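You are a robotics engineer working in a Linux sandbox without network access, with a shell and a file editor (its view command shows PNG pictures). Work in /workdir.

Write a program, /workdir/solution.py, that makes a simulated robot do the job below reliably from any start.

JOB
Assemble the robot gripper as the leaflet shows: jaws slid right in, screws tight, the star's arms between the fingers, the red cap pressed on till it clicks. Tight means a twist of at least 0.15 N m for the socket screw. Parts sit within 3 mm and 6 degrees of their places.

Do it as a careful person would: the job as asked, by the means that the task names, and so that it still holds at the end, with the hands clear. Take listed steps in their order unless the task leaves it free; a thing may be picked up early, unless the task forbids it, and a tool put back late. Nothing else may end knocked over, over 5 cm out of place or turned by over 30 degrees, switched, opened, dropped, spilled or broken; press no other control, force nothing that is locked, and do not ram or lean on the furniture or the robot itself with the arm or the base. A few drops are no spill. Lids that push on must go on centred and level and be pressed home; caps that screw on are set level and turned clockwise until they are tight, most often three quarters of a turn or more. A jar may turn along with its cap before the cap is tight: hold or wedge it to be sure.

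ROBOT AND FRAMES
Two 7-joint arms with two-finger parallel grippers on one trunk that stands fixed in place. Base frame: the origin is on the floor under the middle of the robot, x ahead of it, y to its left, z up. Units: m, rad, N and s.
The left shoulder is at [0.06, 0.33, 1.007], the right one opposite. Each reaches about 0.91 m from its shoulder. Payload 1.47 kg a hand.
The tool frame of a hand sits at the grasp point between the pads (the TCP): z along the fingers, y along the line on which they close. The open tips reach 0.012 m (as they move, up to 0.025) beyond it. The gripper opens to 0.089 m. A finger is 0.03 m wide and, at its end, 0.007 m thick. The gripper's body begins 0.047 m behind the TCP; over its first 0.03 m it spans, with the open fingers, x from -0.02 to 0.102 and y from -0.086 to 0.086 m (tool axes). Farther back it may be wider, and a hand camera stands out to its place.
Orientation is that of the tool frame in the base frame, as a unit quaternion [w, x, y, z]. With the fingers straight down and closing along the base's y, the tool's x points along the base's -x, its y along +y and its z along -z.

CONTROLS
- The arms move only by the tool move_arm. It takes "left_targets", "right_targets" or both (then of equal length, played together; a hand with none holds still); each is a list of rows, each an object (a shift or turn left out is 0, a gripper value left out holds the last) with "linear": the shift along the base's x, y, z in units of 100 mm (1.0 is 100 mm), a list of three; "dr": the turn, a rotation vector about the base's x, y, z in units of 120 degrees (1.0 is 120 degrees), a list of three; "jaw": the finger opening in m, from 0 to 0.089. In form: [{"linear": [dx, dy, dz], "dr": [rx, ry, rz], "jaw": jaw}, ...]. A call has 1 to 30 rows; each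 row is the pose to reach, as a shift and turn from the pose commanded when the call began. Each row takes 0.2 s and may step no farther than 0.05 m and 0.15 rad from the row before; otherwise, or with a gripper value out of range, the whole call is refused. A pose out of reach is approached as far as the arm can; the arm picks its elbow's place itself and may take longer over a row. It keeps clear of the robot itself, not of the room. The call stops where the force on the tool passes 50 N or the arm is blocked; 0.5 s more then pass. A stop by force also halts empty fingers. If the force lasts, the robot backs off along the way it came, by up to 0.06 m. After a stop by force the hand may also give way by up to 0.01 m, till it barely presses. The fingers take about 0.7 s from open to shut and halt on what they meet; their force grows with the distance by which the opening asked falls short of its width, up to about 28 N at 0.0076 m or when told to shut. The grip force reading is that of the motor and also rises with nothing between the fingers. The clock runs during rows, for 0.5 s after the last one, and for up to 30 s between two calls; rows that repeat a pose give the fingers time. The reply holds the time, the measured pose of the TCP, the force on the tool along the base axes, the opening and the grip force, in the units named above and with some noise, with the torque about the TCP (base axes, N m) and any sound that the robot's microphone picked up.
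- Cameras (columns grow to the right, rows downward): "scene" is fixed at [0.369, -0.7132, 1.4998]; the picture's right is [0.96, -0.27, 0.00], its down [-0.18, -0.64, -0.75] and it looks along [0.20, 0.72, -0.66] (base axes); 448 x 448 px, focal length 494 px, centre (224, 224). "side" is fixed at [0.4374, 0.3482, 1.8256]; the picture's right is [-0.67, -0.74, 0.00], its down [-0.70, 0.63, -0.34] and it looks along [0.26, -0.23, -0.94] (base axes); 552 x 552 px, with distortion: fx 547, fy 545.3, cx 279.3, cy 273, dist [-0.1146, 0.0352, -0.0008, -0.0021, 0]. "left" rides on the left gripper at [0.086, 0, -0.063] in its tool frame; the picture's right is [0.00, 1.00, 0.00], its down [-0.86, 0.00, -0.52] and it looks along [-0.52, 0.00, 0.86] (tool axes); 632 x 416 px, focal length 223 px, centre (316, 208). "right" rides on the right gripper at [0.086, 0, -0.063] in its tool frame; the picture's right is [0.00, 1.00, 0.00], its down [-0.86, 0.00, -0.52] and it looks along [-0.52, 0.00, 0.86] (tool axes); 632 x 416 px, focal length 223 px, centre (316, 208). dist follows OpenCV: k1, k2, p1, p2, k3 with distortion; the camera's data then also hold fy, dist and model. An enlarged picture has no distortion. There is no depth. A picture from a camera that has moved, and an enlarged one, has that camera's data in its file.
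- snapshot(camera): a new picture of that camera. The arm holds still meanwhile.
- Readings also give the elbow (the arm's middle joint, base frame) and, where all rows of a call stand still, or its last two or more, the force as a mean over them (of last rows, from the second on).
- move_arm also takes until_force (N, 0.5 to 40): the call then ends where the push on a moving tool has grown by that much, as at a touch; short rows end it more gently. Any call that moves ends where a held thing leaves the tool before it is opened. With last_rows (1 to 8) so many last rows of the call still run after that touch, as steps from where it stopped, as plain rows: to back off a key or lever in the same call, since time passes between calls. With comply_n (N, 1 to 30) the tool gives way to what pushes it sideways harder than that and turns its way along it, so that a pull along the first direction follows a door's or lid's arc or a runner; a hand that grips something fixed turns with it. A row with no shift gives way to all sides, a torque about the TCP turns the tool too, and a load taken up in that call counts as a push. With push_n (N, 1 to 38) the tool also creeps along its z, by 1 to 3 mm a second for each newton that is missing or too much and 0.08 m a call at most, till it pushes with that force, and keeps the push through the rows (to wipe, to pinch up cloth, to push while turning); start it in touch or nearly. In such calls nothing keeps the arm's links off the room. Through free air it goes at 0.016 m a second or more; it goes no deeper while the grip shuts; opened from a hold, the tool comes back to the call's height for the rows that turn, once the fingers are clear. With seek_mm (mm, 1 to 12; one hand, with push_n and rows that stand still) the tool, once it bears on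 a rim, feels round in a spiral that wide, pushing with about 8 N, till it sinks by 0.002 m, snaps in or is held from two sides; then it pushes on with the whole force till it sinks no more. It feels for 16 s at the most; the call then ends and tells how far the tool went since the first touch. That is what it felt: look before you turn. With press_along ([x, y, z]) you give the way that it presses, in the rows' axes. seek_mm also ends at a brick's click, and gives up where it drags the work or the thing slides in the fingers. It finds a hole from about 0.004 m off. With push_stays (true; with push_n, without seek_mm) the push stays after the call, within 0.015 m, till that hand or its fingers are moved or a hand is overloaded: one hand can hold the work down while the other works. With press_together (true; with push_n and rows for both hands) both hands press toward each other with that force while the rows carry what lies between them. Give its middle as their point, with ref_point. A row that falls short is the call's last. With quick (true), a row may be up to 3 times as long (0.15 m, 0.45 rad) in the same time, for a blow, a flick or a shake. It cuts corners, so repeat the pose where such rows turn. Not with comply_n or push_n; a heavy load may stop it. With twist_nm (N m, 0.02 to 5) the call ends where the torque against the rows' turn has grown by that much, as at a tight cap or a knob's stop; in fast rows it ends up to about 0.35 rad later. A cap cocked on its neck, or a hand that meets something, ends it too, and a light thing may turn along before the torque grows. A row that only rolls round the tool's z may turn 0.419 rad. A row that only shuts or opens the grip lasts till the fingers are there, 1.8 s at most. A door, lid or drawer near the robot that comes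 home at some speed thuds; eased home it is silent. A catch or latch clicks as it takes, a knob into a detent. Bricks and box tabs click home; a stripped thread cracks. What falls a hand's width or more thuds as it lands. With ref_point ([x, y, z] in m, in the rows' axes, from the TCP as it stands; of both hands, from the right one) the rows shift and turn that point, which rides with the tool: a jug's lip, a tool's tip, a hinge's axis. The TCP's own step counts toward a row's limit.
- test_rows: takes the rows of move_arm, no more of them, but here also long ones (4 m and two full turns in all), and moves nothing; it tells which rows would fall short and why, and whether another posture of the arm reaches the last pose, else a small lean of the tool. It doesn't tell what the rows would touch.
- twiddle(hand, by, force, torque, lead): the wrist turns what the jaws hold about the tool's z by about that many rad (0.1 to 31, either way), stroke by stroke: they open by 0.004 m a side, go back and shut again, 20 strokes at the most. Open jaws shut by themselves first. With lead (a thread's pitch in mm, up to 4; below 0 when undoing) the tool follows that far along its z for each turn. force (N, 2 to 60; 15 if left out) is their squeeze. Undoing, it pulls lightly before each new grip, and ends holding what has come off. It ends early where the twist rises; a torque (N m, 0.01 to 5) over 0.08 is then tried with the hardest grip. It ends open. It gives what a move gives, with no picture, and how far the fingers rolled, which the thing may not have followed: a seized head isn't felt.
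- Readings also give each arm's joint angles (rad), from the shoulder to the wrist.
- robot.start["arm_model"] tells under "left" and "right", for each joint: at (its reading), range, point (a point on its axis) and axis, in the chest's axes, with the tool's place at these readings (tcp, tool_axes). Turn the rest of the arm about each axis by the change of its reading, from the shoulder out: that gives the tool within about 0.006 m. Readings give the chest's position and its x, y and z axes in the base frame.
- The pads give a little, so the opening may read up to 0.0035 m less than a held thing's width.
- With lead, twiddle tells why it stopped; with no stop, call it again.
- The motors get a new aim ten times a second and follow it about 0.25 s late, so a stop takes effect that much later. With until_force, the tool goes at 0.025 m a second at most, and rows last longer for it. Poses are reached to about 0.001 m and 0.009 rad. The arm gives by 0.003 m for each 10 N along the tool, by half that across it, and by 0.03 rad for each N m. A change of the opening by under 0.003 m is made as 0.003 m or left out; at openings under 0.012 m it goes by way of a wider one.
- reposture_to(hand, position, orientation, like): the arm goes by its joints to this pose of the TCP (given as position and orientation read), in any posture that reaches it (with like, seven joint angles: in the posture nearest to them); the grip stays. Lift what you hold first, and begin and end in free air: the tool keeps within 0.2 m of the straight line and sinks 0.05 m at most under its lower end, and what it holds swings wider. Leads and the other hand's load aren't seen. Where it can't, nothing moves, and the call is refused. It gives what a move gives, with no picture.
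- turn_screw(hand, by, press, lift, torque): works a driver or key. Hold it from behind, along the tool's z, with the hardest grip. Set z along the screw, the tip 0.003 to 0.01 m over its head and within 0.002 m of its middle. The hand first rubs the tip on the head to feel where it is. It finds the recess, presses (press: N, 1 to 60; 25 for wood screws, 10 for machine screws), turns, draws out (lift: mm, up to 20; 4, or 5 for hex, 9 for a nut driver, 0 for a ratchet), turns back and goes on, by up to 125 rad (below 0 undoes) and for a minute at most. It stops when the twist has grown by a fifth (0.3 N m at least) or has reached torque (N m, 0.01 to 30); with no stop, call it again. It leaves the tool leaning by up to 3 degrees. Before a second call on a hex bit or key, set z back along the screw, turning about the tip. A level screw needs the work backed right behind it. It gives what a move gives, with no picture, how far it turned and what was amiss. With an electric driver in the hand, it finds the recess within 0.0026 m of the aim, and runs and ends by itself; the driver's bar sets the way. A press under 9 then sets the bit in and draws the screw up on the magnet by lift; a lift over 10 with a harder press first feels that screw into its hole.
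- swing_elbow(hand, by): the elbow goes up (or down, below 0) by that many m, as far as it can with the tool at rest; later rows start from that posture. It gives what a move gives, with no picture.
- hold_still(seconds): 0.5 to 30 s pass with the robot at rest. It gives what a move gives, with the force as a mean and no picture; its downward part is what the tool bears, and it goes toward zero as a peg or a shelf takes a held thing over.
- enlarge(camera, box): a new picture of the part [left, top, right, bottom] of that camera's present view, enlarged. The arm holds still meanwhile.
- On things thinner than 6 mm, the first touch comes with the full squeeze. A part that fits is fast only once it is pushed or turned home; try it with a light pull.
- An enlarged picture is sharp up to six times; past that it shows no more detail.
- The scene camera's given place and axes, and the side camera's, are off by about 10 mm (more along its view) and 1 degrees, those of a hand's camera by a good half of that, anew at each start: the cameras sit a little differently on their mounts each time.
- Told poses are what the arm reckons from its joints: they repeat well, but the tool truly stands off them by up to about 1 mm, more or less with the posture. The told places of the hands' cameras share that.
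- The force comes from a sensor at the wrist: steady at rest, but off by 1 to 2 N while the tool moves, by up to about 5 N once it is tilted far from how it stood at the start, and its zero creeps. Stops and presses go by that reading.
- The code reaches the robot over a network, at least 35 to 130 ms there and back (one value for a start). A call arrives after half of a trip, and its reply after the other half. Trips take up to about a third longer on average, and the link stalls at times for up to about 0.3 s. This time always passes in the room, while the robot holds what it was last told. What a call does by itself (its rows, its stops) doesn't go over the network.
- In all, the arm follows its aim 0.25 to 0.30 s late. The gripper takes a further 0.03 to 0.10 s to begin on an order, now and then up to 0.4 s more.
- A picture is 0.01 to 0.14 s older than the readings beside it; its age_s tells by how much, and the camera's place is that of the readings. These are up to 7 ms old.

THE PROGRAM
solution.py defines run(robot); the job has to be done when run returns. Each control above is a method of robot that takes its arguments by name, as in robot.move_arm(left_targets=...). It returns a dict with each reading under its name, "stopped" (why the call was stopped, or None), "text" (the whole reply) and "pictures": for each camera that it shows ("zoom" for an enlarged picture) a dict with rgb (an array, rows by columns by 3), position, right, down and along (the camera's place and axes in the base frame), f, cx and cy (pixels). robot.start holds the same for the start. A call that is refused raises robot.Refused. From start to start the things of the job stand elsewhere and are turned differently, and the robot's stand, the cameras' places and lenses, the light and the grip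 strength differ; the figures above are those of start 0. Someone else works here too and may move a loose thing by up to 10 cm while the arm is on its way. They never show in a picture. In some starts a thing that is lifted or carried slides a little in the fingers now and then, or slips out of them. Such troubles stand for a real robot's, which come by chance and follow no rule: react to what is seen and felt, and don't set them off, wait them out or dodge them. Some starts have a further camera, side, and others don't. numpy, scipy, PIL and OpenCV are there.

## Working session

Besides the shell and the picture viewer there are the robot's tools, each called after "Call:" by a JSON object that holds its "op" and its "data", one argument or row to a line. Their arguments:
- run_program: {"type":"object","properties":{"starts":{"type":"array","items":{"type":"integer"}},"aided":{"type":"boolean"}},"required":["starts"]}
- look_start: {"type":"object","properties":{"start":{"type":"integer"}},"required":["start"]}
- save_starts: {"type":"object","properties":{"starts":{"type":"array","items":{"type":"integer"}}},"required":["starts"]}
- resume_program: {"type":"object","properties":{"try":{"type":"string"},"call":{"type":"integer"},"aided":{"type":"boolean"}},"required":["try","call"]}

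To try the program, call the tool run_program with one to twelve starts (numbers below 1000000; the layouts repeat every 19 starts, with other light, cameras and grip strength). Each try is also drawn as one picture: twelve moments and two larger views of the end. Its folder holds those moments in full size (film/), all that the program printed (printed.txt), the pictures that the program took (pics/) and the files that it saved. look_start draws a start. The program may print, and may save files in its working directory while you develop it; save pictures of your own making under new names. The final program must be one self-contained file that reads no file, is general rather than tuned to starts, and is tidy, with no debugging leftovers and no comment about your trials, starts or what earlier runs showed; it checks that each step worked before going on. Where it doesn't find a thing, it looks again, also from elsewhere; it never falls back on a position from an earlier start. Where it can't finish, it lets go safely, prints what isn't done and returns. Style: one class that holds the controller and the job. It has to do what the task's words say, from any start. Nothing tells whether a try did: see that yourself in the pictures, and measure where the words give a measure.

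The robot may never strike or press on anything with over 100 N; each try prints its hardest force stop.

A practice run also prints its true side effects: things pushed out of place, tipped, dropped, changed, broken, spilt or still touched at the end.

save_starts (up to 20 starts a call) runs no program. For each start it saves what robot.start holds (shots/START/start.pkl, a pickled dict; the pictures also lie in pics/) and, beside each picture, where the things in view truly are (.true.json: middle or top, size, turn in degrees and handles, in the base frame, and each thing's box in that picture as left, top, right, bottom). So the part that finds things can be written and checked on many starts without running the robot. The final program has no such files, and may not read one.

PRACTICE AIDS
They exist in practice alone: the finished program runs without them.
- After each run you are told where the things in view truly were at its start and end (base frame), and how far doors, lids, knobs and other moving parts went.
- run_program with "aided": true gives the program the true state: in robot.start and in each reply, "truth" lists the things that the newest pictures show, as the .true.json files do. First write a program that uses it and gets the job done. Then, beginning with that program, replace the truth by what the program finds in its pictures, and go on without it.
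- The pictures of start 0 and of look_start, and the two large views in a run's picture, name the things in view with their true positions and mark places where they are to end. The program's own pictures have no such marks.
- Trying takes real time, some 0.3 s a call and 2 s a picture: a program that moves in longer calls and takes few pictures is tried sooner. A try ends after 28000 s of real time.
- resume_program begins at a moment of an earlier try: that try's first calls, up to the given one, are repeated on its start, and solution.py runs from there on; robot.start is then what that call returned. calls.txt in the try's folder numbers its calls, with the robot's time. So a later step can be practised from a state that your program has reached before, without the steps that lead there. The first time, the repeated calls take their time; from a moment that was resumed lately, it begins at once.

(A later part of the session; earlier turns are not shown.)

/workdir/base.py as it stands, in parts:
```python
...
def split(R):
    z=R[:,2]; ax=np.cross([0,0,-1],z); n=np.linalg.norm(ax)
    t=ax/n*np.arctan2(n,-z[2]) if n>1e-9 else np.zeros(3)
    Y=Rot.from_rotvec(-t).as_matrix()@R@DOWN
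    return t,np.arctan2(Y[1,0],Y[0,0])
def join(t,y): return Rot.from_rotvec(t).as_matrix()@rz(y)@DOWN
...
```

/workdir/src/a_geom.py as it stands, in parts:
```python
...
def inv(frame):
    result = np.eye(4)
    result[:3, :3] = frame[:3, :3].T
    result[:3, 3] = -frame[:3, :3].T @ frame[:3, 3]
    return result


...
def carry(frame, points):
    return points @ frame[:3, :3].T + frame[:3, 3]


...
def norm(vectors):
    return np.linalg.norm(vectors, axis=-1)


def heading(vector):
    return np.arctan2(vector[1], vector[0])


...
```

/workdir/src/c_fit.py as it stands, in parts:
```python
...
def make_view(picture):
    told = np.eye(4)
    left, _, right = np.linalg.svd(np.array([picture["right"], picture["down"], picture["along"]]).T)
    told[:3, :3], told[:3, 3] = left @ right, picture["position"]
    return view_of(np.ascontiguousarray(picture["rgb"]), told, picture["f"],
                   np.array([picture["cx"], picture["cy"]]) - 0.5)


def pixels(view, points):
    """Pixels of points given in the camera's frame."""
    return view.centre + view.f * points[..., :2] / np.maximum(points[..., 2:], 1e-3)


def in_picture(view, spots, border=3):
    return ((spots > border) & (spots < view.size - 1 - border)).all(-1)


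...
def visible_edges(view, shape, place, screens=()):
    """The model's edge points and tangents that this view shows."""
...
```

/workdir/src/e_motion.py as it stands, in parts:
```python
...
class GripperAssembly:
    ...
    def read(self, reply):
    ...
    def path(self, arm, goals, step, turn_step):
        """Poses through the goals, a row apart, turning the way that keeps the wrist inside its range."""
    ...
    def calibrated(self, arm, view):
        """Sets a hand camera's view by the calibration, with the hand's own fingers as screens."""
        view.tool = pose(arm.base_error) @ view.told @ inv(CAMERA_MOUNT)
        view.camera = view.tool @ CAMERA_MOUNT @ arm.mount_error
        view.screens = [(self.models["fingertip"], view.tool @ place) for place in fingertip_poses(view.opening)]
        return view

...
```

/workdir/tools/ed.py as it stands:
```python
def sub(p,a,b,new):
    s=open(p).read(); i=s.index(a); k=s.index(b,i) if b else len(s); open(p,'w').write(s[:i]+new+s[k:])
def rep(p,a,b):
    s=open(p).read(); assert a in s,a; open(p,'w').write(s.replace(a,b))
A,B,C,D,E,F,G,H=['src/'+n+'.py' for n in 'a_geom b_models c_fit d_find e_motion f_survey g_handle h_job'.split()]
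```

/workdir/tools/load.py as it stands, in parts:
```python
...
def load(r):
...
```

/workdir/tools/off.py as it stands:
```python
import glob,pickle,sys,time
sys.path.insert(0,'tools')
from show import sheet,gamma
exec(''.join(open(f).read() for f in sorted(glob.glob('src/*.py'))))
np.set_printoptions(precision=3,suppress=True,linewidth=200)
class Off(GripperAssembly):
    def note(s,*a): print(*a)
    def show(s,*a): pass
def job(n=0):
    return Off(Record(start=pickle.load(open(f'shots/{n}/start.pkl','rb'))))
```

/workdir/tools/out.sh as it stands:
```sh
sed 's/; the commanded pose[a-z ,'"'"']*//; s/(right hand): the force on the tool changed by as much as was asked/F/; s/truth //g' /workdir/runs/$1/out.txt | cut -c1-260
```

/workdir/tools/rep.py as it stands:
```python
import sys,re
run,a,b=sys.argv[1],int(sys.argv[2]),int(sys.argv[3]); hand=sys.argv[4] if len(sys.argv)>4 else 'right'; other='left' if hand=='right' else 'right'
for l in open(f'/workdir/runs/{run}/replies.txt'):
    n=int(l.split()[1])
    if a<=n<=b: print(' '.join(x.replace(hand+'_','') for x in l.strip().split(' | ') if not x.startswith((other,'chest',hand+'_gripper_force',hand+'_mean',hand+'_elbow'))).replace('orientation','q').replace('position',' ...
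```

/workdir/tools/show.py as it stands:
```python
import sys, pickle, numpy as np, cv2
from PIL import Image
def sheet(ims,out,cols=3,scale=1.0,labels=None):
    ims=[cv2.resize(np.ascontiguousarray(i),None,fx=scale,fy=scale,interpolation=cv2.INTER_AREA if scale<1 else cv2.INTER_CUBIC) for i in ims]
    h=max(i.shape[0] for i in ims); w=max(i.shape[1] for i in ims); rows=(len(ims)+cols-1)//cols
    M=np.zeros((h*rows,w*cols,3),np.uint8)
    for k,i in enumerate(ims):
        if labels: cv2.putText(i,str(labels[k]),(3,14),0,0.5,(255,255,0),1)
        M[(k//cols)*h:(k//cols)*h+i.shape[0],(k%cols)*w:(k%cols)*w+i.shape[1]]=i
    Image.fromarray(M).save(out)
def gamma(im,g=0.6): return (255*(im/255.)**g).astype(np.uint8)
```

```bash
cd /workdir && sh tools/out.sh 021_start0 | awk '{n=substr($2,2)+0} n>=166&&n<=209' | grep -v -E "found (s|f|d|c|k)" | cut -c1-150; python3 tools/rep.py 021_start0 176 178 left | cut -c1-500;  sh tools/out.sh 021_start2 | awk '{n=substr($2,2)+0} n>=895' | cut -c1-210; grep -h -i -E "click|thud|sound|heard" runs/021_*/replies.txt | sed 's/ | /\n/g' | grep -i -E "^##|click|thud|sound|heard" | cut -c1-200 | head
```

```text
324s #166   locate jaw [0.08 0.20 0.00 0.00 0.00 -0.31] 0.64 [0.641, 0.016, 0.821] yaw -120.0 tilt 0 [0.806, 0.837]
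324s #166 CHECK step 03:51:45
324s #166   plan pass 0.0050 4302 1 1.05
324s #166 FIT jaw [0.528 0.332 0.740] 1.00
331s #170   inspect jaw [-1.5 -0.7 -0.2] 0.70 0.70 0.24
331s #170   plan pass 0.0050 4302 1 1.05
331s #170   plan left 1.05 0.0050 0.18 8.00 False
336s #173   before [-0.66 -0.67 -0.04 -0.01 -0.00 0.05] 0.76
338s #175   closed 0.0200 0.0198 [0.200 0.400 0.800] [0.49 0.11 0.03 -0.09 0.15 -0.32]
347s #178 SETBACK the jaw slipped out of the fingers 
352s #180   bearings [0.64 0.17 0.39] 0.67 [0.23 -0.06 0.52]
356s #182   bearings [-0.38 -0.19 0.05] 0.69 [0.862 0.109 0.908]
360s #184   bearings [0.07 -0.07 -0.05] 0.68 [0.477 -0.076 0.956]
360s #184   locate jaw [0.51 -0.04 0.00 0.00 0.00 -0.38] 0.49 [0.641, 0.016, 0.821] yaw -120.0 tilt 0 [0.806, 0.837]
360s #184   locate jaw [-0.05 -0.20 0.00 0.00 0.00 0.32] 0.48 [0.641, 0.083, 0.821] yaw 120.0 tilt 0 [0.806, 0.837]
403s #209 found jaw 0.85 [0.788 0.047 0.740] 1.00
403s #209 CHECK step 03:53:10
403s #209   plan pass 0.0050 4302 36 inf
403s #209   plan pass 0.0025 4302 36 inf
403s #209   plan pass 0.0040 4302 74 inf
403s #209   plan pass 0.0020 4302 78 inf
403s #209 SETBACK no jaw is in sight and within reach 
## 176 move_arm {'targets': 3} clock: 339.7 p: [0.5276, 0.3385, 0.8099] q: [-0.055, -0.644, 0.761, -0.045] ft_force: [-0.3, 0.0, -2.5] torque: [0.01, -0.04, 0.01] w: 0.02 j: [-0.433, 0.276, 0.374, 2.21, 0.061, 0.71, -1.855] left allow: [1.92, -5.061]
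## 177 move_arm {'targets': 3} clock: 341.0 p: [0.5278, 0.3388, 0.8408] q: [-0.055, -0.645, 0.761, -0.046] ft_force: [-0.1, 0.6, -2.4] torque: [-0.08, -0.01, 0.01] w: 0.02 j: [-0.443, 0.209, 0.382, 2.19, 0.086, 0.792, -1.864] left allow: [1.222, -5.061]
## 178 move_arm {'targets': 24} clock: 346.6 p: [0.7539, 0.0485, 0.8569] q: [0.001, 0.997, 0.002, 0.072] ft_force: [-0.1, 0.4, 0.1] torque: [-0.07, -0.01, 0.0] w: 0.0 j: [0.353, 1.164, 0.159, 0.588, -0.211, 1.265, 0.463] left allow: [3.665, -2.618] heard: thud stopped in row 24 (left hand): the held thing left the tool; the commanded pose is now the measured one
1807s #895   inspect cap [-0.19 0.34 -0.67] 0.87 0.87 0.0875
1807s #895   plan pass 0.0050 910 16 1.37
1807s #895   plan right 1.37 0.0100 0.65 0.0000 False
1813s #898   before [-0.23 0.32 0.00 -0.00 0.00 0.00] 0.83
1816s #900   closed 0.0196 0.0200 [-1.0 -0.6 0.5] [0.16 0.03 -0.39 0.34 -0.04 -0.18]
1821s #904   grip [0.10 -0.36 0.21 0.00 -0.46 0.01] 0.70 0.70 0.0196
1821s #905   bearings [0.280 -0.243 0.777] 0.73 [0.2 -0.1 -1.4]
1821s #905   locate piston [0.03 0.06 -0.01 -0.06 0.06 0.00] 0.57 [0.61, -0.1, 0.835] yaw -105.0 tilt 0 [0.78, 0.891]
1826s #907   insert False [0.2 -0.0 1.8 0.1 -0.2 -0.0] [-1.0 -0.2 5.0] 
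1831s #908   press [-5.2 -3.2 26.2] [4.0 1.7 98.4 0.4 -1.2 -0.1] None ['heard: snap']
1834s #911   locate cap [0.06 -0.24 0.65 -0.00 0.00 0.00] 0.72 
1834s #911 CHECK step 04:17:36
1839s #913   bearings [-0.23 0.10 -0.20] 0.65 [0.44 -0.32 -0.63]
1844s #915   bearings [0.23 0.00 0.19] 0.71 [0.21 -0.22 -0.83]
1849s #917   bearings [-0.27 0.12 -0.05] 0.68 [0.44 -0.21 -0.64]
1849s #917   locate jaw [-0.03 -0.06 0.00 0.00 0.00 -0.10] 0.39 [0.591, -0.067, 0.821] yaw 119.0 tilt 0 [0.806, 0.837]
1849s #917   locate jaw [1.1 -0.0 0.0 0.0 0.0 -0.3] 0.43 [0.65, -0.1, 0.821] yaw -1.0 tilt 0 [0.806, 0.837]
1849s #917   locate jaw [-0.03 0.00 0.00 0.00 0.00 0.18] 0.45 [0.59, -0.133, 0.821] yaw -120.0 tilt 0 [0.806, 0.837]
1849s #917   locate finger [0.07 -0.03 -0.08 0.00 0.00 -0.06] 0.62 [0.588, -0.138, 0.868] yaw -120.0 tilt 0 [0.837, 0.899]
1849s #917   locate finger [0.32 0.03 -0.05 0.00 0.00 0.34] 0.65 [0.656, -0.1, 0.868] yaw -2.0 tilt 0 [0.837, 0.899]
1849s #917   locate finger [0.00 0.05 -0.08 0.00 0.00 0.11] 0.65 [0.589, -0.063, 0.868] yaw 119.0 tilt 0 [0.837, 0.899]
1849s #917   locate screw [-0.03 -0.05 -0.11 0.00 0.00 0.00] 0.74 [0.593, -0.129, 0.844] yaw 54.0 tilt 0 [0.83, 0.858]
1849s #917   locate screw [-0.02 -0.02 -0.13 0.00 0.00 0.00] 0.74 [0.645, -0.1, 0.844] yaw 2.0 tilt 0 [0.83, 0.858]
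1849s #917   locate screw [0.06 -0.08 -0.13 0.00 0.00 0.00] 0.76 [0.594, -0.071, 0.844] yaw 71.0 tilt 0 [0.83, 0.858]
1849s #917   locate star [0.21 -0.13 0.42 0.00 -0.00 0.55] 0.75 [0.617, -0.111, 0.875] yaw 30.0 tilt 0 [0.868, 0.882]
1849s #917   locate cap [0.32 0.32 0.09 0.00 0.00 0.00] 0.72 
1849s #917 CHECK step 04:17:55
## 178 move_arm {'left_targets': 24} clock: 346.6
heard: thud
## 83 move_arm {'right_targets': 15} clock: 189.2
heard: thud
## 908 move_arm {'right_targets': 23, 'until_force': 32} clock: 1830.8
heard: snap
## 818 move_arm {'right_targets': 23, 'until_force': 32} clock: 1781.7
heard: snap
```

```bash
cd /workdir && sh tools/out.sh 021_start3 | awk '{n=substr($2,2)+0} n>=252&&n<=283' | grep -E "dowel|plan" | cut -c1-150;  sh tools/out.sh 021_start5 | awk '{n=substr($2,2)+0} n>=808&&n<=861' | grep -v -E "finger|screw|bearings|pass"| cut -c1-200; python3 tools/rep.py 021_start2 163 166 right | sed 's/ q:.*ft_force/ F/; s/ j: .*allow//'
```

```text
570s #252   locate dowel [0.04 0.39 -0.22 0.00 0.00 0.00] 0.73 [0.484, -0.046, 0.836] yaw -178.0 tilt 0 [0.825, 0.847]
570s #252   plan pass 0.0050 1106 0 inf
570s #252   plan pass 0.0025 1106 0 inf
570s #252   plan pass 0.0040 1106 0 inf
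570s #252   plan pass 0.0020 1106 0 inf
570s #252 SETBACK no dowel is in sight and within reach 
587s #258   locate dowel [-0.18 0.02 0.38 0.00 0.00 0.00] 0.60 [0.484, -0.046, 0.836] yaw -178.0 tilt 0 [0.825, 0.847]
587s #258   locate dowel [-0.25 0.04 0.74 0.00 0.00 0.00] 0.65 [0.563, 0.0, 0.836] yaw -154.0 tilt 0 [0.825, 0.847]
634s #283 found dowel 0.54 [0.444 -0.042 0.756] 0.0000
634s #283   plan pass 0.0050 1106 0 inf
634s #283   plan pass 0.0025 1106 0 inf
634s #283   plan pass 0.0040 1106 0 inf
634s #283   plan pass 0.0020 1106 0 inf
634s #283 SETBACK no dowel is in sight and within reach 
1762s #808   before [-0.34 0.06 0.21 0.00 -0.00 0.00] 0.79
1765s #810   closed 0.0194 0.0200 [0.20 0.10 -0.10] [-0.01 -0.01 0.33 -0.04 -0.01 -0.17]
1771s #814   grip [-0.20 0.14 0.14 0.09 -0.18 0.02] 0.72 0.72 0.0194
1771s #815   locate piston [-0.12 0.08 0.03 -0.13 -0.40 -0.00] 0.51 [0.46, 0.001, 0.835] yaw 63.0 tilt 0 [0.78, 0.891]
1776s #817   insert False [1.0 0.6 2.3 0.1 -0.2 0.1] [-1.1 -1.0 6.0] 
1782s #818   press [-2.0 -1.4 2.5] [3.4 2.8 99.6 0.2 -0.8 0.1] stopped in row 23 F['heard: snap']
1784s #820   astray [3.2 2.8 -0.2 0.2 -0.8 0.1] [0.20 0.10 -0.10] [0.1 0.4 0.7 1.7 -0.2 1.2 0.3]
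1786s #822   locate cap [0.22 -0.24 0.44 -0.00 0.00 -0.00] 0.74 
1786s #822 CHECK step 04:17:01
1800s #828   locate jaw [1.1 0.2 0.0 0.0 0.0 0.7] 0.46 [0.5, 0.0, 0.821] yaw -1.0 tilt 0 [0.806, 0.837]
1800s #828   locate jaw [0.31 -0.09 0.00 0.00 0.00 0.18] 0.41 [0.441, 0.034, 0.821] yaw 119.0 tilt 0 [0.806, 0.837]
1800s #828   locate jaw [0.13 -0.09 0.00 0.00 0.00 0.05] 0.49 [0.441, -0.033, 0.821] yaw -120.0 tilt 0 [0.806, 0.837]
1800s #828   locate star [0.2 -0.6 1.2 0.0 -0.0 0.6] 0.65 [0.467, -0.01, 0.875] yaw 31.0 tilt 0 [0.868, 0.882]
1800s #828   locate cap [0.4 0.2 2.6 -0.0 -0.0 -0.0] 0.69 
1800s #828 CHECK step 04:17:17
1800s #828 MEND cap [0.7 -0.0 3.1 0.0]
1822s #834   before [0.77 -0.26 0.80 0.00 0.00 -0.00] 0.66
1825s #836   closed 0.0202 0.0200 [-0.10 -0.30 0.70] [0.34 -0.12 0.36 -0.03 -0.07 0.02]
1831s #837   press [-4.9 2.9 29.7] [4.3 -3.6 102.7 -0.8 -0.9 0.0] None 
1849s #845   locate jaw [0.58 -0.17 0.00 0.00 0.00 -0.47] 0.43 [0.5, 0.0, 0.821] yaw 0.0 tilt 0 [0.806, 0.837]
1849s #845   locate jaw [-0.27 -0.26 0.00 0.00 0.00 -0.29] 0.46 [0.441, 0.034, 0.821] yaw 119.0 tilt 0 [0.806, 0.837]
1849s #845   locate jaw [0.49 0.17 0.00 0.00 0.00 -0.24] 0.43 [0.441, -0.033, 0.821] yaw -120.0 tilt 0 [0.806, 0.837]
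1849s #845   locate star [0.19 -0.57 -0.13 -0.00 -0.00 -0.33] 0.72 [0.467, -0.01, 0.875] yaw 30.0 tilt 0 [0.868, 0.882]
1849s #845   locate cap [1.0 -0.1 2.5 0.0 0.0 -0.0] 0.70 
1849s #845 CHECK step 04:18:00
1849s #845 MEND jaw [1.7 0.3 0.0 -17.4]
1867s #850   before [-0.03 0.17 0.05 0.02 -0.00 0.11] 0.71
1871s #852   closed 0.0241 0.0238 [0.0 -0.6 1.3] [0.01 0.21 0.09 -0.03 -0.02 0.28]
1891s #861   locate jaw [-0.17 -0.42 0.00 0.00 0.00 0.04] 0.44 [0.498, 0.0, 0.821] yaw 0.0 tilt 0 [0.806, 0.837]
1891s #861   locate jaw [0.08 -0.17 0.00 0.00 0.00 -0.16] 0.47 [0.441, 0.034, 0.821] yaw 119.0 tilt 0 [0.806, 0.837]
1891s #861   locate jaw [0.10 0.07 0.00 0.00 0.00 -0.12] 0.38 [0.441, -0.033, 0.821] yaw -120.0 tilt 0 [0.806, 0.837]
1891s #861   locate star [-0.38 0.38 -0.03 -0.00 0.00 -0.41] 0.72 [0.466, -0.011, 0.875] yaw 30.0 tilt 0 [0.868, 0.882]
1891s #861   locate cap [-0.65 -0.11 0.07 -0.00 -0.00 -0.00] 0.71 
1891s #861 CHECK step 04:18:33
1891s #861 MEND cap [0.3 -0.2 2.6 0.0]
## 163 move_arm {'targets': 5, 'until_force': 5} clock: 335.0 p: [0.4304, 0.158, 0.791] F: [-0.7, -0.2, 0.2] torque: [0.02, -0.11, 0.0] w: 0.0297: [3.491, -3.665]
## 164 move_arm {'targets': 1} clock: 336.0 p: [0.4306, 0.1578, 0.7911] F: [-0.4, -0.2, 0.5] torque: [-0.01, -0.1, -0.01] w: 0.0199: [3.491, -3.665]
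## 165 move_arm {'targets': 3} clock: 337.5 p: [0.4308, 0.1578, 0.8116] F: [-0.8, -0.3, 0.3] torque: [0.03, -0.13, 0.0] w: 0.0: [3.491, -3.665] stopped in row 3 (right hand): the held thing left the tool; the commanded pose is now the measured one
## 166 move_arm {'targets': 15} clock: 338.6 p: [0.4309, 0.1581, 0.8471] F: [-0.7, -0.1, 0.9] torque: [0.01, -0.11, 0.0] w: 0.0: [3.142, -3.665] stopped in row 1 (right hand): the held thing left the tool; the commanded pose is now the measured one
```

```bash
cd /workdir && ls runs/021_start3/pics | sed -n '30,40p'; ls runs/021_start3/*.pkl | head -30 | xargs -n1 basename | tr '\n' ' '; sed -n '28,34p' runs/021_start3/calls.txt | cut -c1-150; cat runs/021_start3/pics/$(ls runs/021_start3/pics | grep json | sed -n 20p) | tr -d ' \n' | cut -c1-600
```

```text
035_zoom.png
039_zoom.json
039_zoom.png
041_zoom.json
041_zoom.png
044_zoom.json
044_zoom.png
047_zoom.json
047_zoom.png
049_zoom.json
049_zoom.png
state_111.pkl state_151.pkl state_170.pkl state_192.pkl state_213.pkl state_233.pkl state_252.pkl state_283.pkl state_314.pkl state_345.pkl state_376.pkl state_407.pkl state_439.pkl state_472.pkl state_503.pkl state_535.pkl state_54.pkl state_567.pkl state_600.pkl state_631.pkl state_662.pkl state_73.pkl state_92.pkl views.pkl 28 70.4 s move_arm
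29 72.2 s move_arm
30 72.4 s enlarge
31 75.3 s move_arm
32 75.5 s enlarge
33 78.5 s move_arm
34 78.6 s enlarge
{"position":[0.4263,-0.4208,1.1443],"right":[0.0003,-1.0,0.0017],"down":[-0.9606,0.0001,0.2778],"along":[-0.2778,-0.0017,-0.9606],"f":335.5,"cx":320.5,"cy":312.4,"age_s":0.025}
```

```bash
cd /workdir && cat > tools/st.py <<'E'
exec(open('tools/off.py').read())
import json,os,re
def state(run,n):
    st=pickle.load(open(f'runs/{run}/state_{n}.pkl','rb')); j=job()
    j.things,j.misses,j.surveys,j.clutter,j.working,j.survey=[st[k] for k in 'things misses surveys clutter working survey'.split()]
    for t in j.things: t.shape=j.models[t.kind]
    for h,a in j.arms.items(): vars(a).update(st['arms'][h])
    j.body=j.things[0]; j.bench=j.body.place[2,3]; return j
def pics(j,run,n,count=12):
    hands={}
    for l in open(f'runs/{run}/replies.txt'):
        m=re.match(r"## (\d+) move_arm \{'(\w+)_targets",l)
        if m: hands[int(m[1])]=(m[2],float(re.search(m[2]+r'_gripper_width: ([-\d.]+)',l)[1]))
    out=[]
    for k in [k for k in sorted(int(os.path.basename(f).split('_')[0]) for f in glob.glob(f'runs/{run}/pics/*_zoom.png')) if k<=n][-count:]:
        p=json.load(open(f'runs/{run}/pics/{k:03d}_zoom.json')); p['rgb']=cv2.imread(f'runs/{run}/pics/{k:03d}_zoom.png')[...,::-1]
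        v=make_view(p); h,v.opening=hands[max(i for i in hands if i<k)]; v.n=k; out.append(j.calibrated(j.arms[h],v))
    return out
def crop(v,point,half,size=300,things=(),g=.7):
    l=carry(inv(v.camera),np.array(point,float)); u,w=pixels(v,l); s=size/(2*half*v.f/l[2]); A=np.array([[s,0,size/2-s*u],[0,s,size/2-s*w]])
    im=cv2.warpAffine((255*(v.rgb/255.)**g).astype(np.uint8),A,(size,size),flags=cv2.INTER_CUBIC)
    for sh,pl in things:
        for x,y in pixels(v,carry(inv(v.camera)@pl,visible_edges(v,sh,pl)[0]))*s+A[:,2]: cv2.circle(im,(int(x*16),int(y*16)),14,(255,0,255),-1,cv2.LINE_AA,4)
    return im
def save(T,cols=4,name='v/m.png'):
    T=T+[T[0]*0]*(-len(T)%cols); cv2.imwrite(name,np.vstack([np.hstack(T[i:i+cols]) for i in range(0,len(T),cols)])[...,::-1])
def nearest(V,p,k=4): return [v for v in sorted(V,key=lambda v:norm(v.camera[:3,3]-p)) if in_picture(v,pixels(v,carry(inv(v.camera),np.array(p,float))))][:k]
E
cat > /tmp/t.py <<'E'
exec(open('tools/st.py').read())
j=state('021_start3',283); V=pics(j,'021_start3',283); T=[]
for p in ((0.389,-0.339,0.745),(0.444,-0.042,0.756)): T+=[crop(v,p,.04) for v in (nearest(V,p)*4)[:4]]
j=state('021_start0',209); V=pics(j,'021_start0',209); p=(0.788,0.047,0.755); T+=[crop(v,p,.15,things=j.clutter) for v in nearest(V,p)]
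print([(p[:3,3],heading(p[:3,0]),m.low,m.high) for m,p in j.clutter])
save(T)
E
python3 /tmp/t.py; grep "found dowel" runs/021_start3/out.txt | head -12
```

```text
[(array([0.918, 0.092, 0.739]), np.float64(-0.04345089539153084), array([-0.002, -0.215, -0.   ]), array([0.26 , 0.215, 0.275])), (array([ 0.3  , -0.7  ,  0.739]), np.float64(0.0), array([0.663, 1.188, 0.   ]), array([0.717, 1.236, 0.045]))]
114s #54 found dowel 0.99 [0.376 0.020 0.739] 1.00
114s #54 found dowel 0.98 [0.530 -0.266 0.739] 1.00
114s #54 found dowel 0.49 [0.393 -0.350 0.744] 0.0000
329s #151 found dowel 1.00 [0.376 0.019 0.739] 1.00
329s #151 found dowel 0.93 [0.531 -0.266 0.739] 1.00
329s #151 found dowel 0.48 [0.834 0.446 0.744] 0.0000
634s #283 found dowel 0.54 [0.444 -0.042 0.756] 0.0000
710s #314 found dowel 0.47 [0.819 0.446 0.744] 0.0000
781s #345 found dowel 0.50 [0.443 -0.021 0.756] 0.0000
854s #376 found dowel 0.51 [0.437 -0.002 0.756] 0.0000
928s #407 found dowel 0.51 [0.394 -0.350 0.744] -0.0000
1005s #439 found dowel 0.51 [0.444 -0.042 0.756] -0.0000
```

View /workdir/v/m.png

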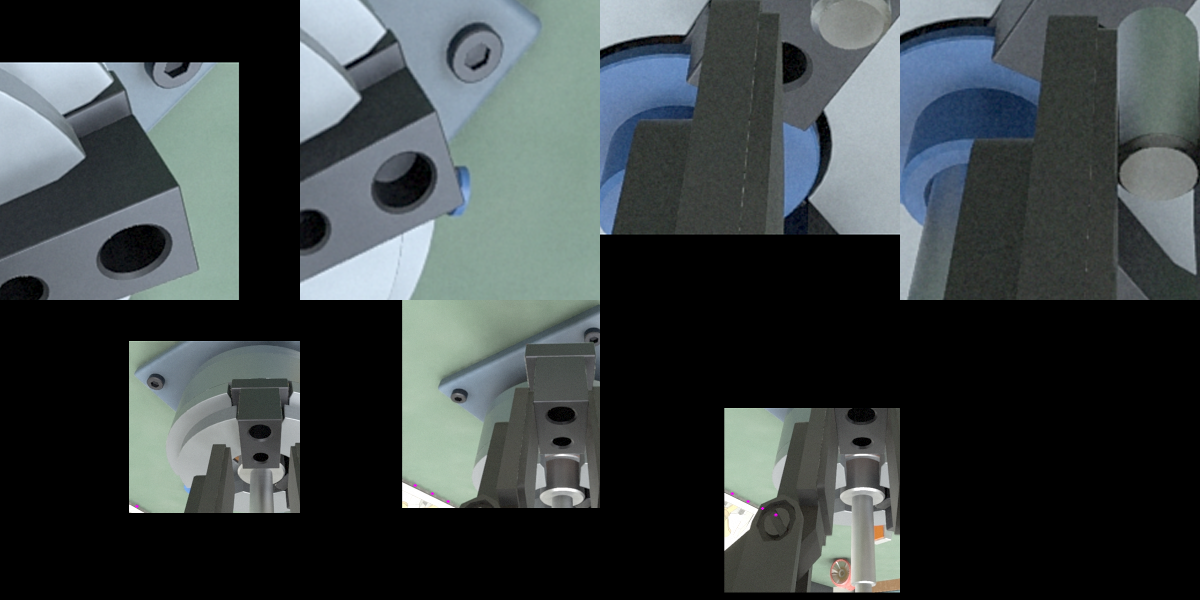

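```bash
cd /workdir && for r in 021_start3 021_start0; do ls runs/$r/pics/*.png | xargs -n1 basename | sed 's/_zoom.png//' | tr '\n' ' '; echo; done
cat > /tmp/t.py <<'E'
exec(open('tools/st.py').read())
j=state('021_start3',54); V=pics(j,'021_start3',54); T=[]
for p in ((0.389,-0.339,0.745),(0.444,-0.042,0.756)): T+=[crop(v,p,.04) for v in (nearest(V,p)*4)[:4]]
j=state('021_start0',53); V=pics(j,'021_start0',53); p=(0.788,0.047,0.755); T+=[crop(v,p,.2,things=j.clutter) for v in nearest(V,p)]
save(T)
E
python3 /tmp/t.py
```

```text
000_left.png 000_right.png 000_scene.png 000_side.png 008 011 013 014 017 019 026 029 030 032 035 039 041 044 047 049 052 057 060 062 065 067 070 073 075 079 086 087 092 095 097 100 107 108 114 117 119 122 129 130 136 139 142 145 148 151 153 155 158 160 162 164 166 170 172 174 176 178 181 183 186 189 195 196 202 205 208 212 220 221 226 230 232 235 241 242 249 253 255 258 265 266 271 273 275 279 285 286 291 293 296 298 300 302 304 306 308 310 314 316 318 320 322 324 327 329 331 333 335 337 339 341 343 347 349 351 353 355 357 359 362 364 366 368 370 372 374 376 379 381 384 386 388 390 392 394 396 399 401 403 405 407 409 412 414 416 418 420 422 425 427 429 431 433 435 437 439 441 444 446 449 451 453 455 457 459 461 463 466 468 470 472 474 478 480 482 484 486 488 492 494 496 498 500 502 504 506 508 512 514 516 519 521 523 525 527 529 531 533 535 537 539 541 545 547 549 551 553 555 558 560 562 565 567 569 571 573 575 578 580 582 584 586 588 590 592 595 597 599 601 603 605 607 611 613 615 617 619 621 625 627 629 631 633 635 637 639 641 645 647 649 651 653 655 658 660 662 664 666 668 670 672 674 677 679 681 683 685 687 689 692 694 696 698 700 702 704 706 709 711 713 715 717 719 
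000_left.png 000_right.png 000_scene.png 000_side.png 008 011 013 014 017 019 026 029 030 032 035 039 041 044 046 049 051 055 058 060 063 065 068 071 073 079 087 094 097 100 107 108 111 113 114 118 120 121 124 126 128 133 136 138 141 148 149 155 157 159 163 169 170 176 178 180 183 190 191 197 199 201 204 212 214 217 219 221 223 225 227 230 233 235 237 239 241 244 246 249 251 253 255 257 259 261 264 267 269 271 273 275 277 280 282 284 286 288 290 292 294 297 300 302 304 306 308 310 313 315 317 319 321 323 325 327 329 333 335 337 339 341 343 346 348 350 352 354 356 358 360 362 366 368 370 372 374 376 378 381 383 385 387 389 391 393 395 398 400 403 405 407 409 411 413 415 418 420 422 424 426 428 431 433 435 437 439 441 444 446 448 450 452 454 456 458 460 463 465 467 469 472 474 476 478 480 482 484 486 489 491 493 496 498 500 502 504 506 510 512 514 516 518 520 522 524 526 529 531 533 535 537 539 542 544 546 548 550 552 554 556 558 562 564 566 568 570 572 576 578 580 582 584 586 588 590 592 595 597 599 601 604 606 608 610 612 614 616 618 620 622 624 627 630 632 634 636 638 640 642 644 646 648 650 652 654 656 659 662 664 666 668 670 
```

View /workdir/v/m.png

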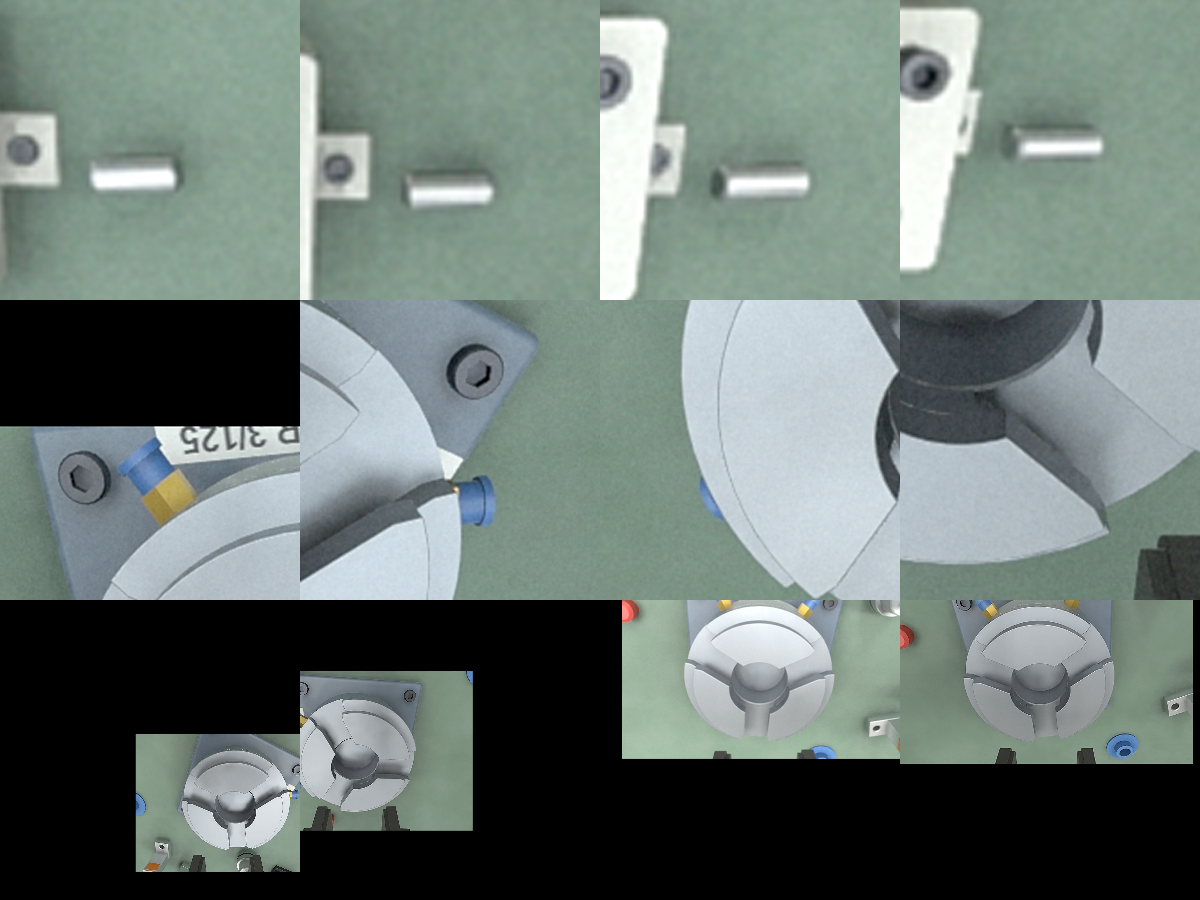

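```bash
cd /workdir && python3 - <<'E'
exec(open('tools/ed.py').read())
sub('tools/st.py',"    for k in [k for k in sorted(","        v=make_view(p)","""    calls=[int(l.split()[0]) for l in open(f'runs/{run}/calls.txt') if l.split()[-1]=='enlarge']
    for k,f in [x for x in zip(calls,sorted(glob.glob(f'runs/{run}/pics/*_zoom.png'),key=lambda f:int(os.path.basename(f).split('_')[0]))) if x[0]<=n][-count:]:
        p=json.load(open(f[:-3]+'json')); p['rgb']=cv2.imread(f)[...,::-1]
""")
E
cat > tools/stats.py <<'E'
import sys,glob,re,collections,numpy as np
S=collections.defaultdict(list); ins=collections.Counter(); eng=collections.Counter()
for f in [f for r in sys.argv[1:] for f in sorted(glob.glob(f'/workdir/runs/{r}*/out.txt'))]:
    kind='?'; tag=f.split('start')[1].split('/')[0]; prev=''
    for l in open(f):
        w=l.split()
        if len(w)<4: continue
        a=w[2]; tail=re.sub(r'\[.*?\]','',l.split('truth')[0]).split()[3:]
        if a=='inspect': kind=w[3]; S[a,kind].append((float(tail[1]),tag+w[1]))
        if a=='MEND': kind='mend'
        if a=='before': S[a,kind].append((float(tail[0]),tag+w[1]))
        if a=='grip': S[a,kind].append((float(tail[1]),tag+w[1]))
        if a in('locate','found','confirm'): S[a,w[3]].append((float(tail[1]),tag+w[1]))
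        if a in('bearings','tip','socket'): S[a,''].append((float(tail[0]),tag+w[1]))
        if a=='insert': ins[kind]+=1
        if a=='closed': ins[kind+'_n']+=1
        if a=='engage': eng[w[3]]+=1
        if a=='turned': eng['turned']+=1
for a in ('found','confirm','inspect','before','grip','locate','bearings','tip','socket'):
    print(a,'; '.join(f"{k} {np.median([x for x,_ in v]):.2f}/{min(v)[0]:.2f}"+(f"@{min(v)[1]}" if min(v)[0]<.45 else '') for (b,k),v in S.items() if b==a))
print({k:(v,ins[k+'_n']) for k,v in list(ins.items()) if '_' not in k},dict(eng))
E
python3 tools/stats.py 021; sh tools/out.sh 021_start5 | awk '{n=substr($2,2)+0} n>=288&&n<=347' | grep -v -E "pass|bearings|CHECK" | cut -c1-170; grep -h twist runs/021*/out.txt | cut -c1-80; grep turned runs/021_start2/out.txt | head -9 | cut -c1-120
```

```text
found rack 0.92/0.91; holder 0.86/0.82; key 0.87/0.78; star 1.01/0.95; piston 0.79/0.78; finger 0.75/0.66; jaw 0.85/0.79; sleeve 0.94/0.87; cover 0.87/0.83; cap 1.01/0.95; screw 0.65/0.54; dowel 0.91/0.47
confirm 
inspect sleeve 0.60/0.48; piston 0.52/0.43@0#113; jaw 0.70/0.65; cover 0.72/0.69; dowel 0.58/0.51; finger 0.64/0.61; screw 0.81/0.63; key 0.67/0.62; star 0.74/0.74; cap 0.84/0.82
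before sleeve 0.75/0.54; piston 0.54/0.53; jaw 0.75/0.04@3#119; cover 0.77/0.77; dowel 0.72/0.64; finger 0.68/0.54; screw 0.65/0.63; key 0.56/0.56; mend 0.69/0.63; star 0.74/0.72; cap 0.81/0.79
grip sleeve 0.71/0.69; piston 0.50/0.46; jaw 0.73/0.66; cover 0.77/0.73; dowel 0.66/0.60; finger 0.68/0.58; screw 0.62/0.57; star 0.68/0.66; cap 0.71/0.70
locate sleeve 0.74/0.66; piston 0.54/0.03@5#796; jaw 0.47/0.23@5#283; cover 0.70/0.69; dowel 0.68/0.59; finger 0.57/0.42@2#419; screw 0.74/0.00@2#443; holder 0.73/0.73; key 0.66/0.64; star 0.66/0.63; cap 0.70/0.68
bearings  0.74/0.59
tip  0.83/0.63
socket  0.76/0.46
{'sleeve': (8, 7), 'piston': (4, 4), 'jaw': (11, 13), 'cover': (3, 3), 'dowel': (8, 8), 'finger': (6, 7), 'screw': (6, 6), 'key': (2, 2), 'star': (2, 2), 'cap': (2, 2)} {'0': 48, 'turned': 48, '0.0006': 22, '0.0012': 4}
599s #288   locate finger [0.22 0.32 0.05 0.00 0.00 0.04] 0.72 [0.438, -0.038, 0.868] yaw -120.0 tilt 0 [0.837, 0.899]
599s #288 FIT screw [0.365 -0.205 0.744] 1.00
617s #292   inspect screw [-1.4 0.3 -0.1] 0.82 0.82 0.0864
617s #292   plan left 2.56 0.0080 1.37 0.0000 False
624s #295   before [-0.17 -0.35 0.06 -0.00 0.00 -0.00] 0.63
627s #297   closed 0.0130 0.0130 [-0.300 0.400 0.800] [0.09 -0.58 -0.13 -0.07 -0.09 0.04]
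634s #301   grip [0.4 -0.6 -0.2 -0.1 1.1 -0.3] 0.57 0.57 0.0130
634s #302   locate finger [-0.18 -0.11 0.05 0.00 0.00 0.11] 0.62 [0.506, 0.0, 0.868] yaw -1.0 tilt 0 [0.837, 0.899]
639s #304   insert False [0.17 -0.32 0.91 0.04 0.02 -0.19] [0.4 0.3 2.2] 
642s #307   locate screw [0.00 0.00 0.00 0.00 0.00 0.00] 0.0000 [0.494, 0.0, 0.85] yaw -16.0 tilt 0 [0.836, 0.864]
659s #313   locate jaw [0.39 -0.71 0.00 0.00 0.00 0.16] 0.56 [0.499, 0.0, 0.821] yaw 0.0 tilt 0 [0.806, 0.837]
659s #313   locate jaw [0.05 -0.21 0.00 0.00 0.00 -0.16] 0.38 [0.441, 0.032, 0.821] yaw 121.0 tilt 0 [0.806, 0.837]
659s #313   locate jaw [0.70 -0.04 0.00 0.00 0.00 -0.15] 0.41 [0.441, -0.033, 0.821] yaw -120.0 tilt 0 [0.806, 0.837]
659s #313   locate finger [-0.06 0.50 0.08 0.00 0.00 0.13] 0.61 [0.438, 0.037, 0.868] yaw 121.0 tilt 0 [0.837, 0.899]
659s #313   locate finger [-0.52 -0.03 0.12 0.00 0.00 0.81] 0.65 [0.505, -0.001, 0.868] yaw 1.0 tilt 0 [0.837, 0.899]
659s #313   locate finger [-0.87 -0.05 0.03 0.00 0.00 0.13] 0.57 [0.438, -0.038, 0.868] yaw -120.0 tilt 0 [0.837, 0.899]
659s #313   locate screw [0.01 0.69 0.44 0.00 0.00 -0.00] 0.73 [0.494, 0.0, 0.85] yaw -16.0 tilt 0 [0.836, 0.864]
659s #313 FIT screw [0.365 -0.245 0.742] 1.00
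679s #317   inspect screw [-1.8 0.1 0.7] 0.81 0.81 0.0744
679s #317   plan left 2.73 0.0080 1.37 0.0000 False
685s #320   before [-0.22 -0.54 0.01 -0.00 0.00 -0.00] 0.64
688s #322   closed 0.0130 0.0130 [-0.2 0.7 1.3] [0.25 0.22 0.00 -0.07 -0.09 0.27]
694s #326   grip [0.59 0.63 -0.04 0.21 0.76 0.34] 0.59 0.59 0.0130
694s #327   locate finger [-0.59 0.01 0.08 0.00 0.00 0.00] 0.66 [0.438, -0.038, 0.868] yaw -120.0 tilt 0 [0.837, 0.899]
699s #329   insert False [0.42 0.41 0.34 0.14 -0.25 0.04] [-1.0 0.3 2.7] 
702s #332   locate screw [0.00 0.00 0.00 0.00 0.00 0.00] 0.0000 [0.444, -0.029, 0.85] yaw -135.0 tilt 0 [0.836, 0.864]
715s #338   locate jaw [0.11 -0.08 0.00 0.00 0.00 0.11] 0.54 [0.5, 0.0, 0.821] yaw 0.0 tilt 0 [0.806, 0.837]
715s #338   locate jaw [0.04 -0.12 0.00 0.00 0.00 -0.02] 0.36 [0.441, 0.032, 0.821] yaw 121.0 tilt 0 [0.806, 0.837]
715s #338   locate jaw [-0.35 0.24 0.00 0.00 0.00 -0.31] 0.33 [0.441, -0.033, 0.821] yaw -121.0 tilt 0 [0.806, 0.837]
715s #338   locate finger [-0.04 0.12 0.06 0.00 0.00 -0.01] 0.60 [0.438, 0.037, 0.868] yaw 121.0 tilt 0 [0.837, 0.899]
715s #338   locate finger [-0.03 0.08 0.10 0.00 0.00 -0.15] 0.64 [0.505, -0.001, 0.868] yaw 1.0 tilt 0 [0.837, 0.899]
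715s #338   locate finger [0.7 0.2 0.0 0.0 0.0 -2.7] 0.59 [0.438, -0.038, 0.868] yaw -123.0 tilt 0 [0.837, 0.899]
715s #338   locate screw [-0.03 0.02 0.18 0.00 0.00 0.00] 0.74 [0.495, 0.0, 0.85] yaw -16.0 tilt 0 [0.836, 0.864]
715s #338   locate screw [-0.19 -0.57 0.52 0.00 0.00 0.00] 0.71 [0.444, -0.029, 0.85] yaw -135.0 tilt 0 [0.836, 0.864]
715s #338 FIT screw [0.365 -0.285 0.744] 1.00
733s #343   inspect screw [-1.0 0.1 -0.6] 0.82 0.82 0.25
733s #343   plan right 3.36 0.0065 1.57 8.00 False
739s #346   before [-0.37 -0.25 -0.25 -0.00 0.00 -0.00] 0.65
741s #347 SETBACK the right arm was stopped: stopped in row 5 F
1158s #585    twist [0.00 -0.13 0.02] [-0.60 -0.10 0.20] 
1159s #586    twist [-0.01 -0.08 0.15] [-0.70 0.40 0.40] 
1160s #587    twist [-0.19 -0.06 0.35] [-1.000 0.000 1.000] 
1376s #690    twist [0.02 -0.18 0.02] [-0.60 0.00 0.60] 
1377s #691    twist [-0.08 -0.23 0.10] [-1.2 0.1 0.6] 
1378s #692    twist [-0.23 -0.21 0.31] [-1.4 -0.4 0.8] 
1648s #819    twist [0.09 -0.06 0.14] [-0.400 -0.800 0.800] 
1649s #820    twist [0.10 -0.20 0.28] [1.3 -1.5 0.6] 
1650s #821    twist [0.12 -0.08 0.33] [0.6 -1.2 0.5] 
1134s #524    twist [0.00 0.05 0.04] [0.00 0.00 0.30] 
1134s #525    twist [0.09 0.03 0.32] [-0.3 -1.0 0.4] 
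1359s #625    twist [-0.02 0.01 0.04] [0.10 0.00 0.60] 
1360s #626    twist [0.07 -0.07 0.30] [0.00 0.20 -0.20] 
1361s #627    twist [-0.15 0.04 0.32] [0.00 -0.30 0.60] 
1579s #726    twist [-0.02 0.05 0.02] [-0.10 0.20 0.30] 
1580s #727    twist [0.01 0.01 0.18] [-0.20 -0.20 0.30] 
1581s #728    twist [0.08 0.04 0.31] [-0.10 -0.20 0.10] 
954s #495    turned [0.3 0.5 -1.2 0.0] 219.88 False [-1.5 0.9 -0.9] [0.11 0.06 0.00] [-0.2 0.5 -3.5]
980s #507    turned [0.5 0.7 -2.0 0.0] 240.03 False [-1.1 0.0 -1.9] [0.13 -0.11 0.00] [-0.2 0.4 -3.6]
1011s #520    turned [1.1 0.9 -3.0 0.0] 236.85 False [-2.1 1.0 -0.1] [0.18 -0.05 0.00] [-0.2 0.2 -3.5]
1045s #534    turned [1.7 0.8 -2.8 0.0] 241.51 False [-3.2 0.9 0.8] [0.12 0.09 0.00] [0.2 -0.4 -2.7]
1079s #548    turned [2.4 0.0 -3.1 0.0] 237.96 False [-1.6 0.3 -1.0] [0.12 -0.10 0.01] [0.1 -0.6 -3.2]
1106s #560    turned [2.5 0.2 -3.9 0.0] 238.41 False [-2.3 0.5 -1.9] [0.14 0.09 0.01] [-0.3 -0.3 -3.3]
1132s #572    turned [2.8 0.2 -4.5 0.0] 239.02 False [-2.0 0.0 -0.5] [0.12 -0.02 0.01] [-0.4 0.1 -3.3]
1157s #584    turned [3.0 -0.4 -4.6 0.0] 49.66 True [-1.0 0.1 0.5] [0.00 -0.09 0.00] [-0.3 0.6 -3.5]
1189s #604    turned [-0.32 -0.56 -0.55 0.00] 224.31 False [-0.90 0.20 -0.50] [0.09 -0.18 0.00] [0.6 0.5 -3.2]
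```

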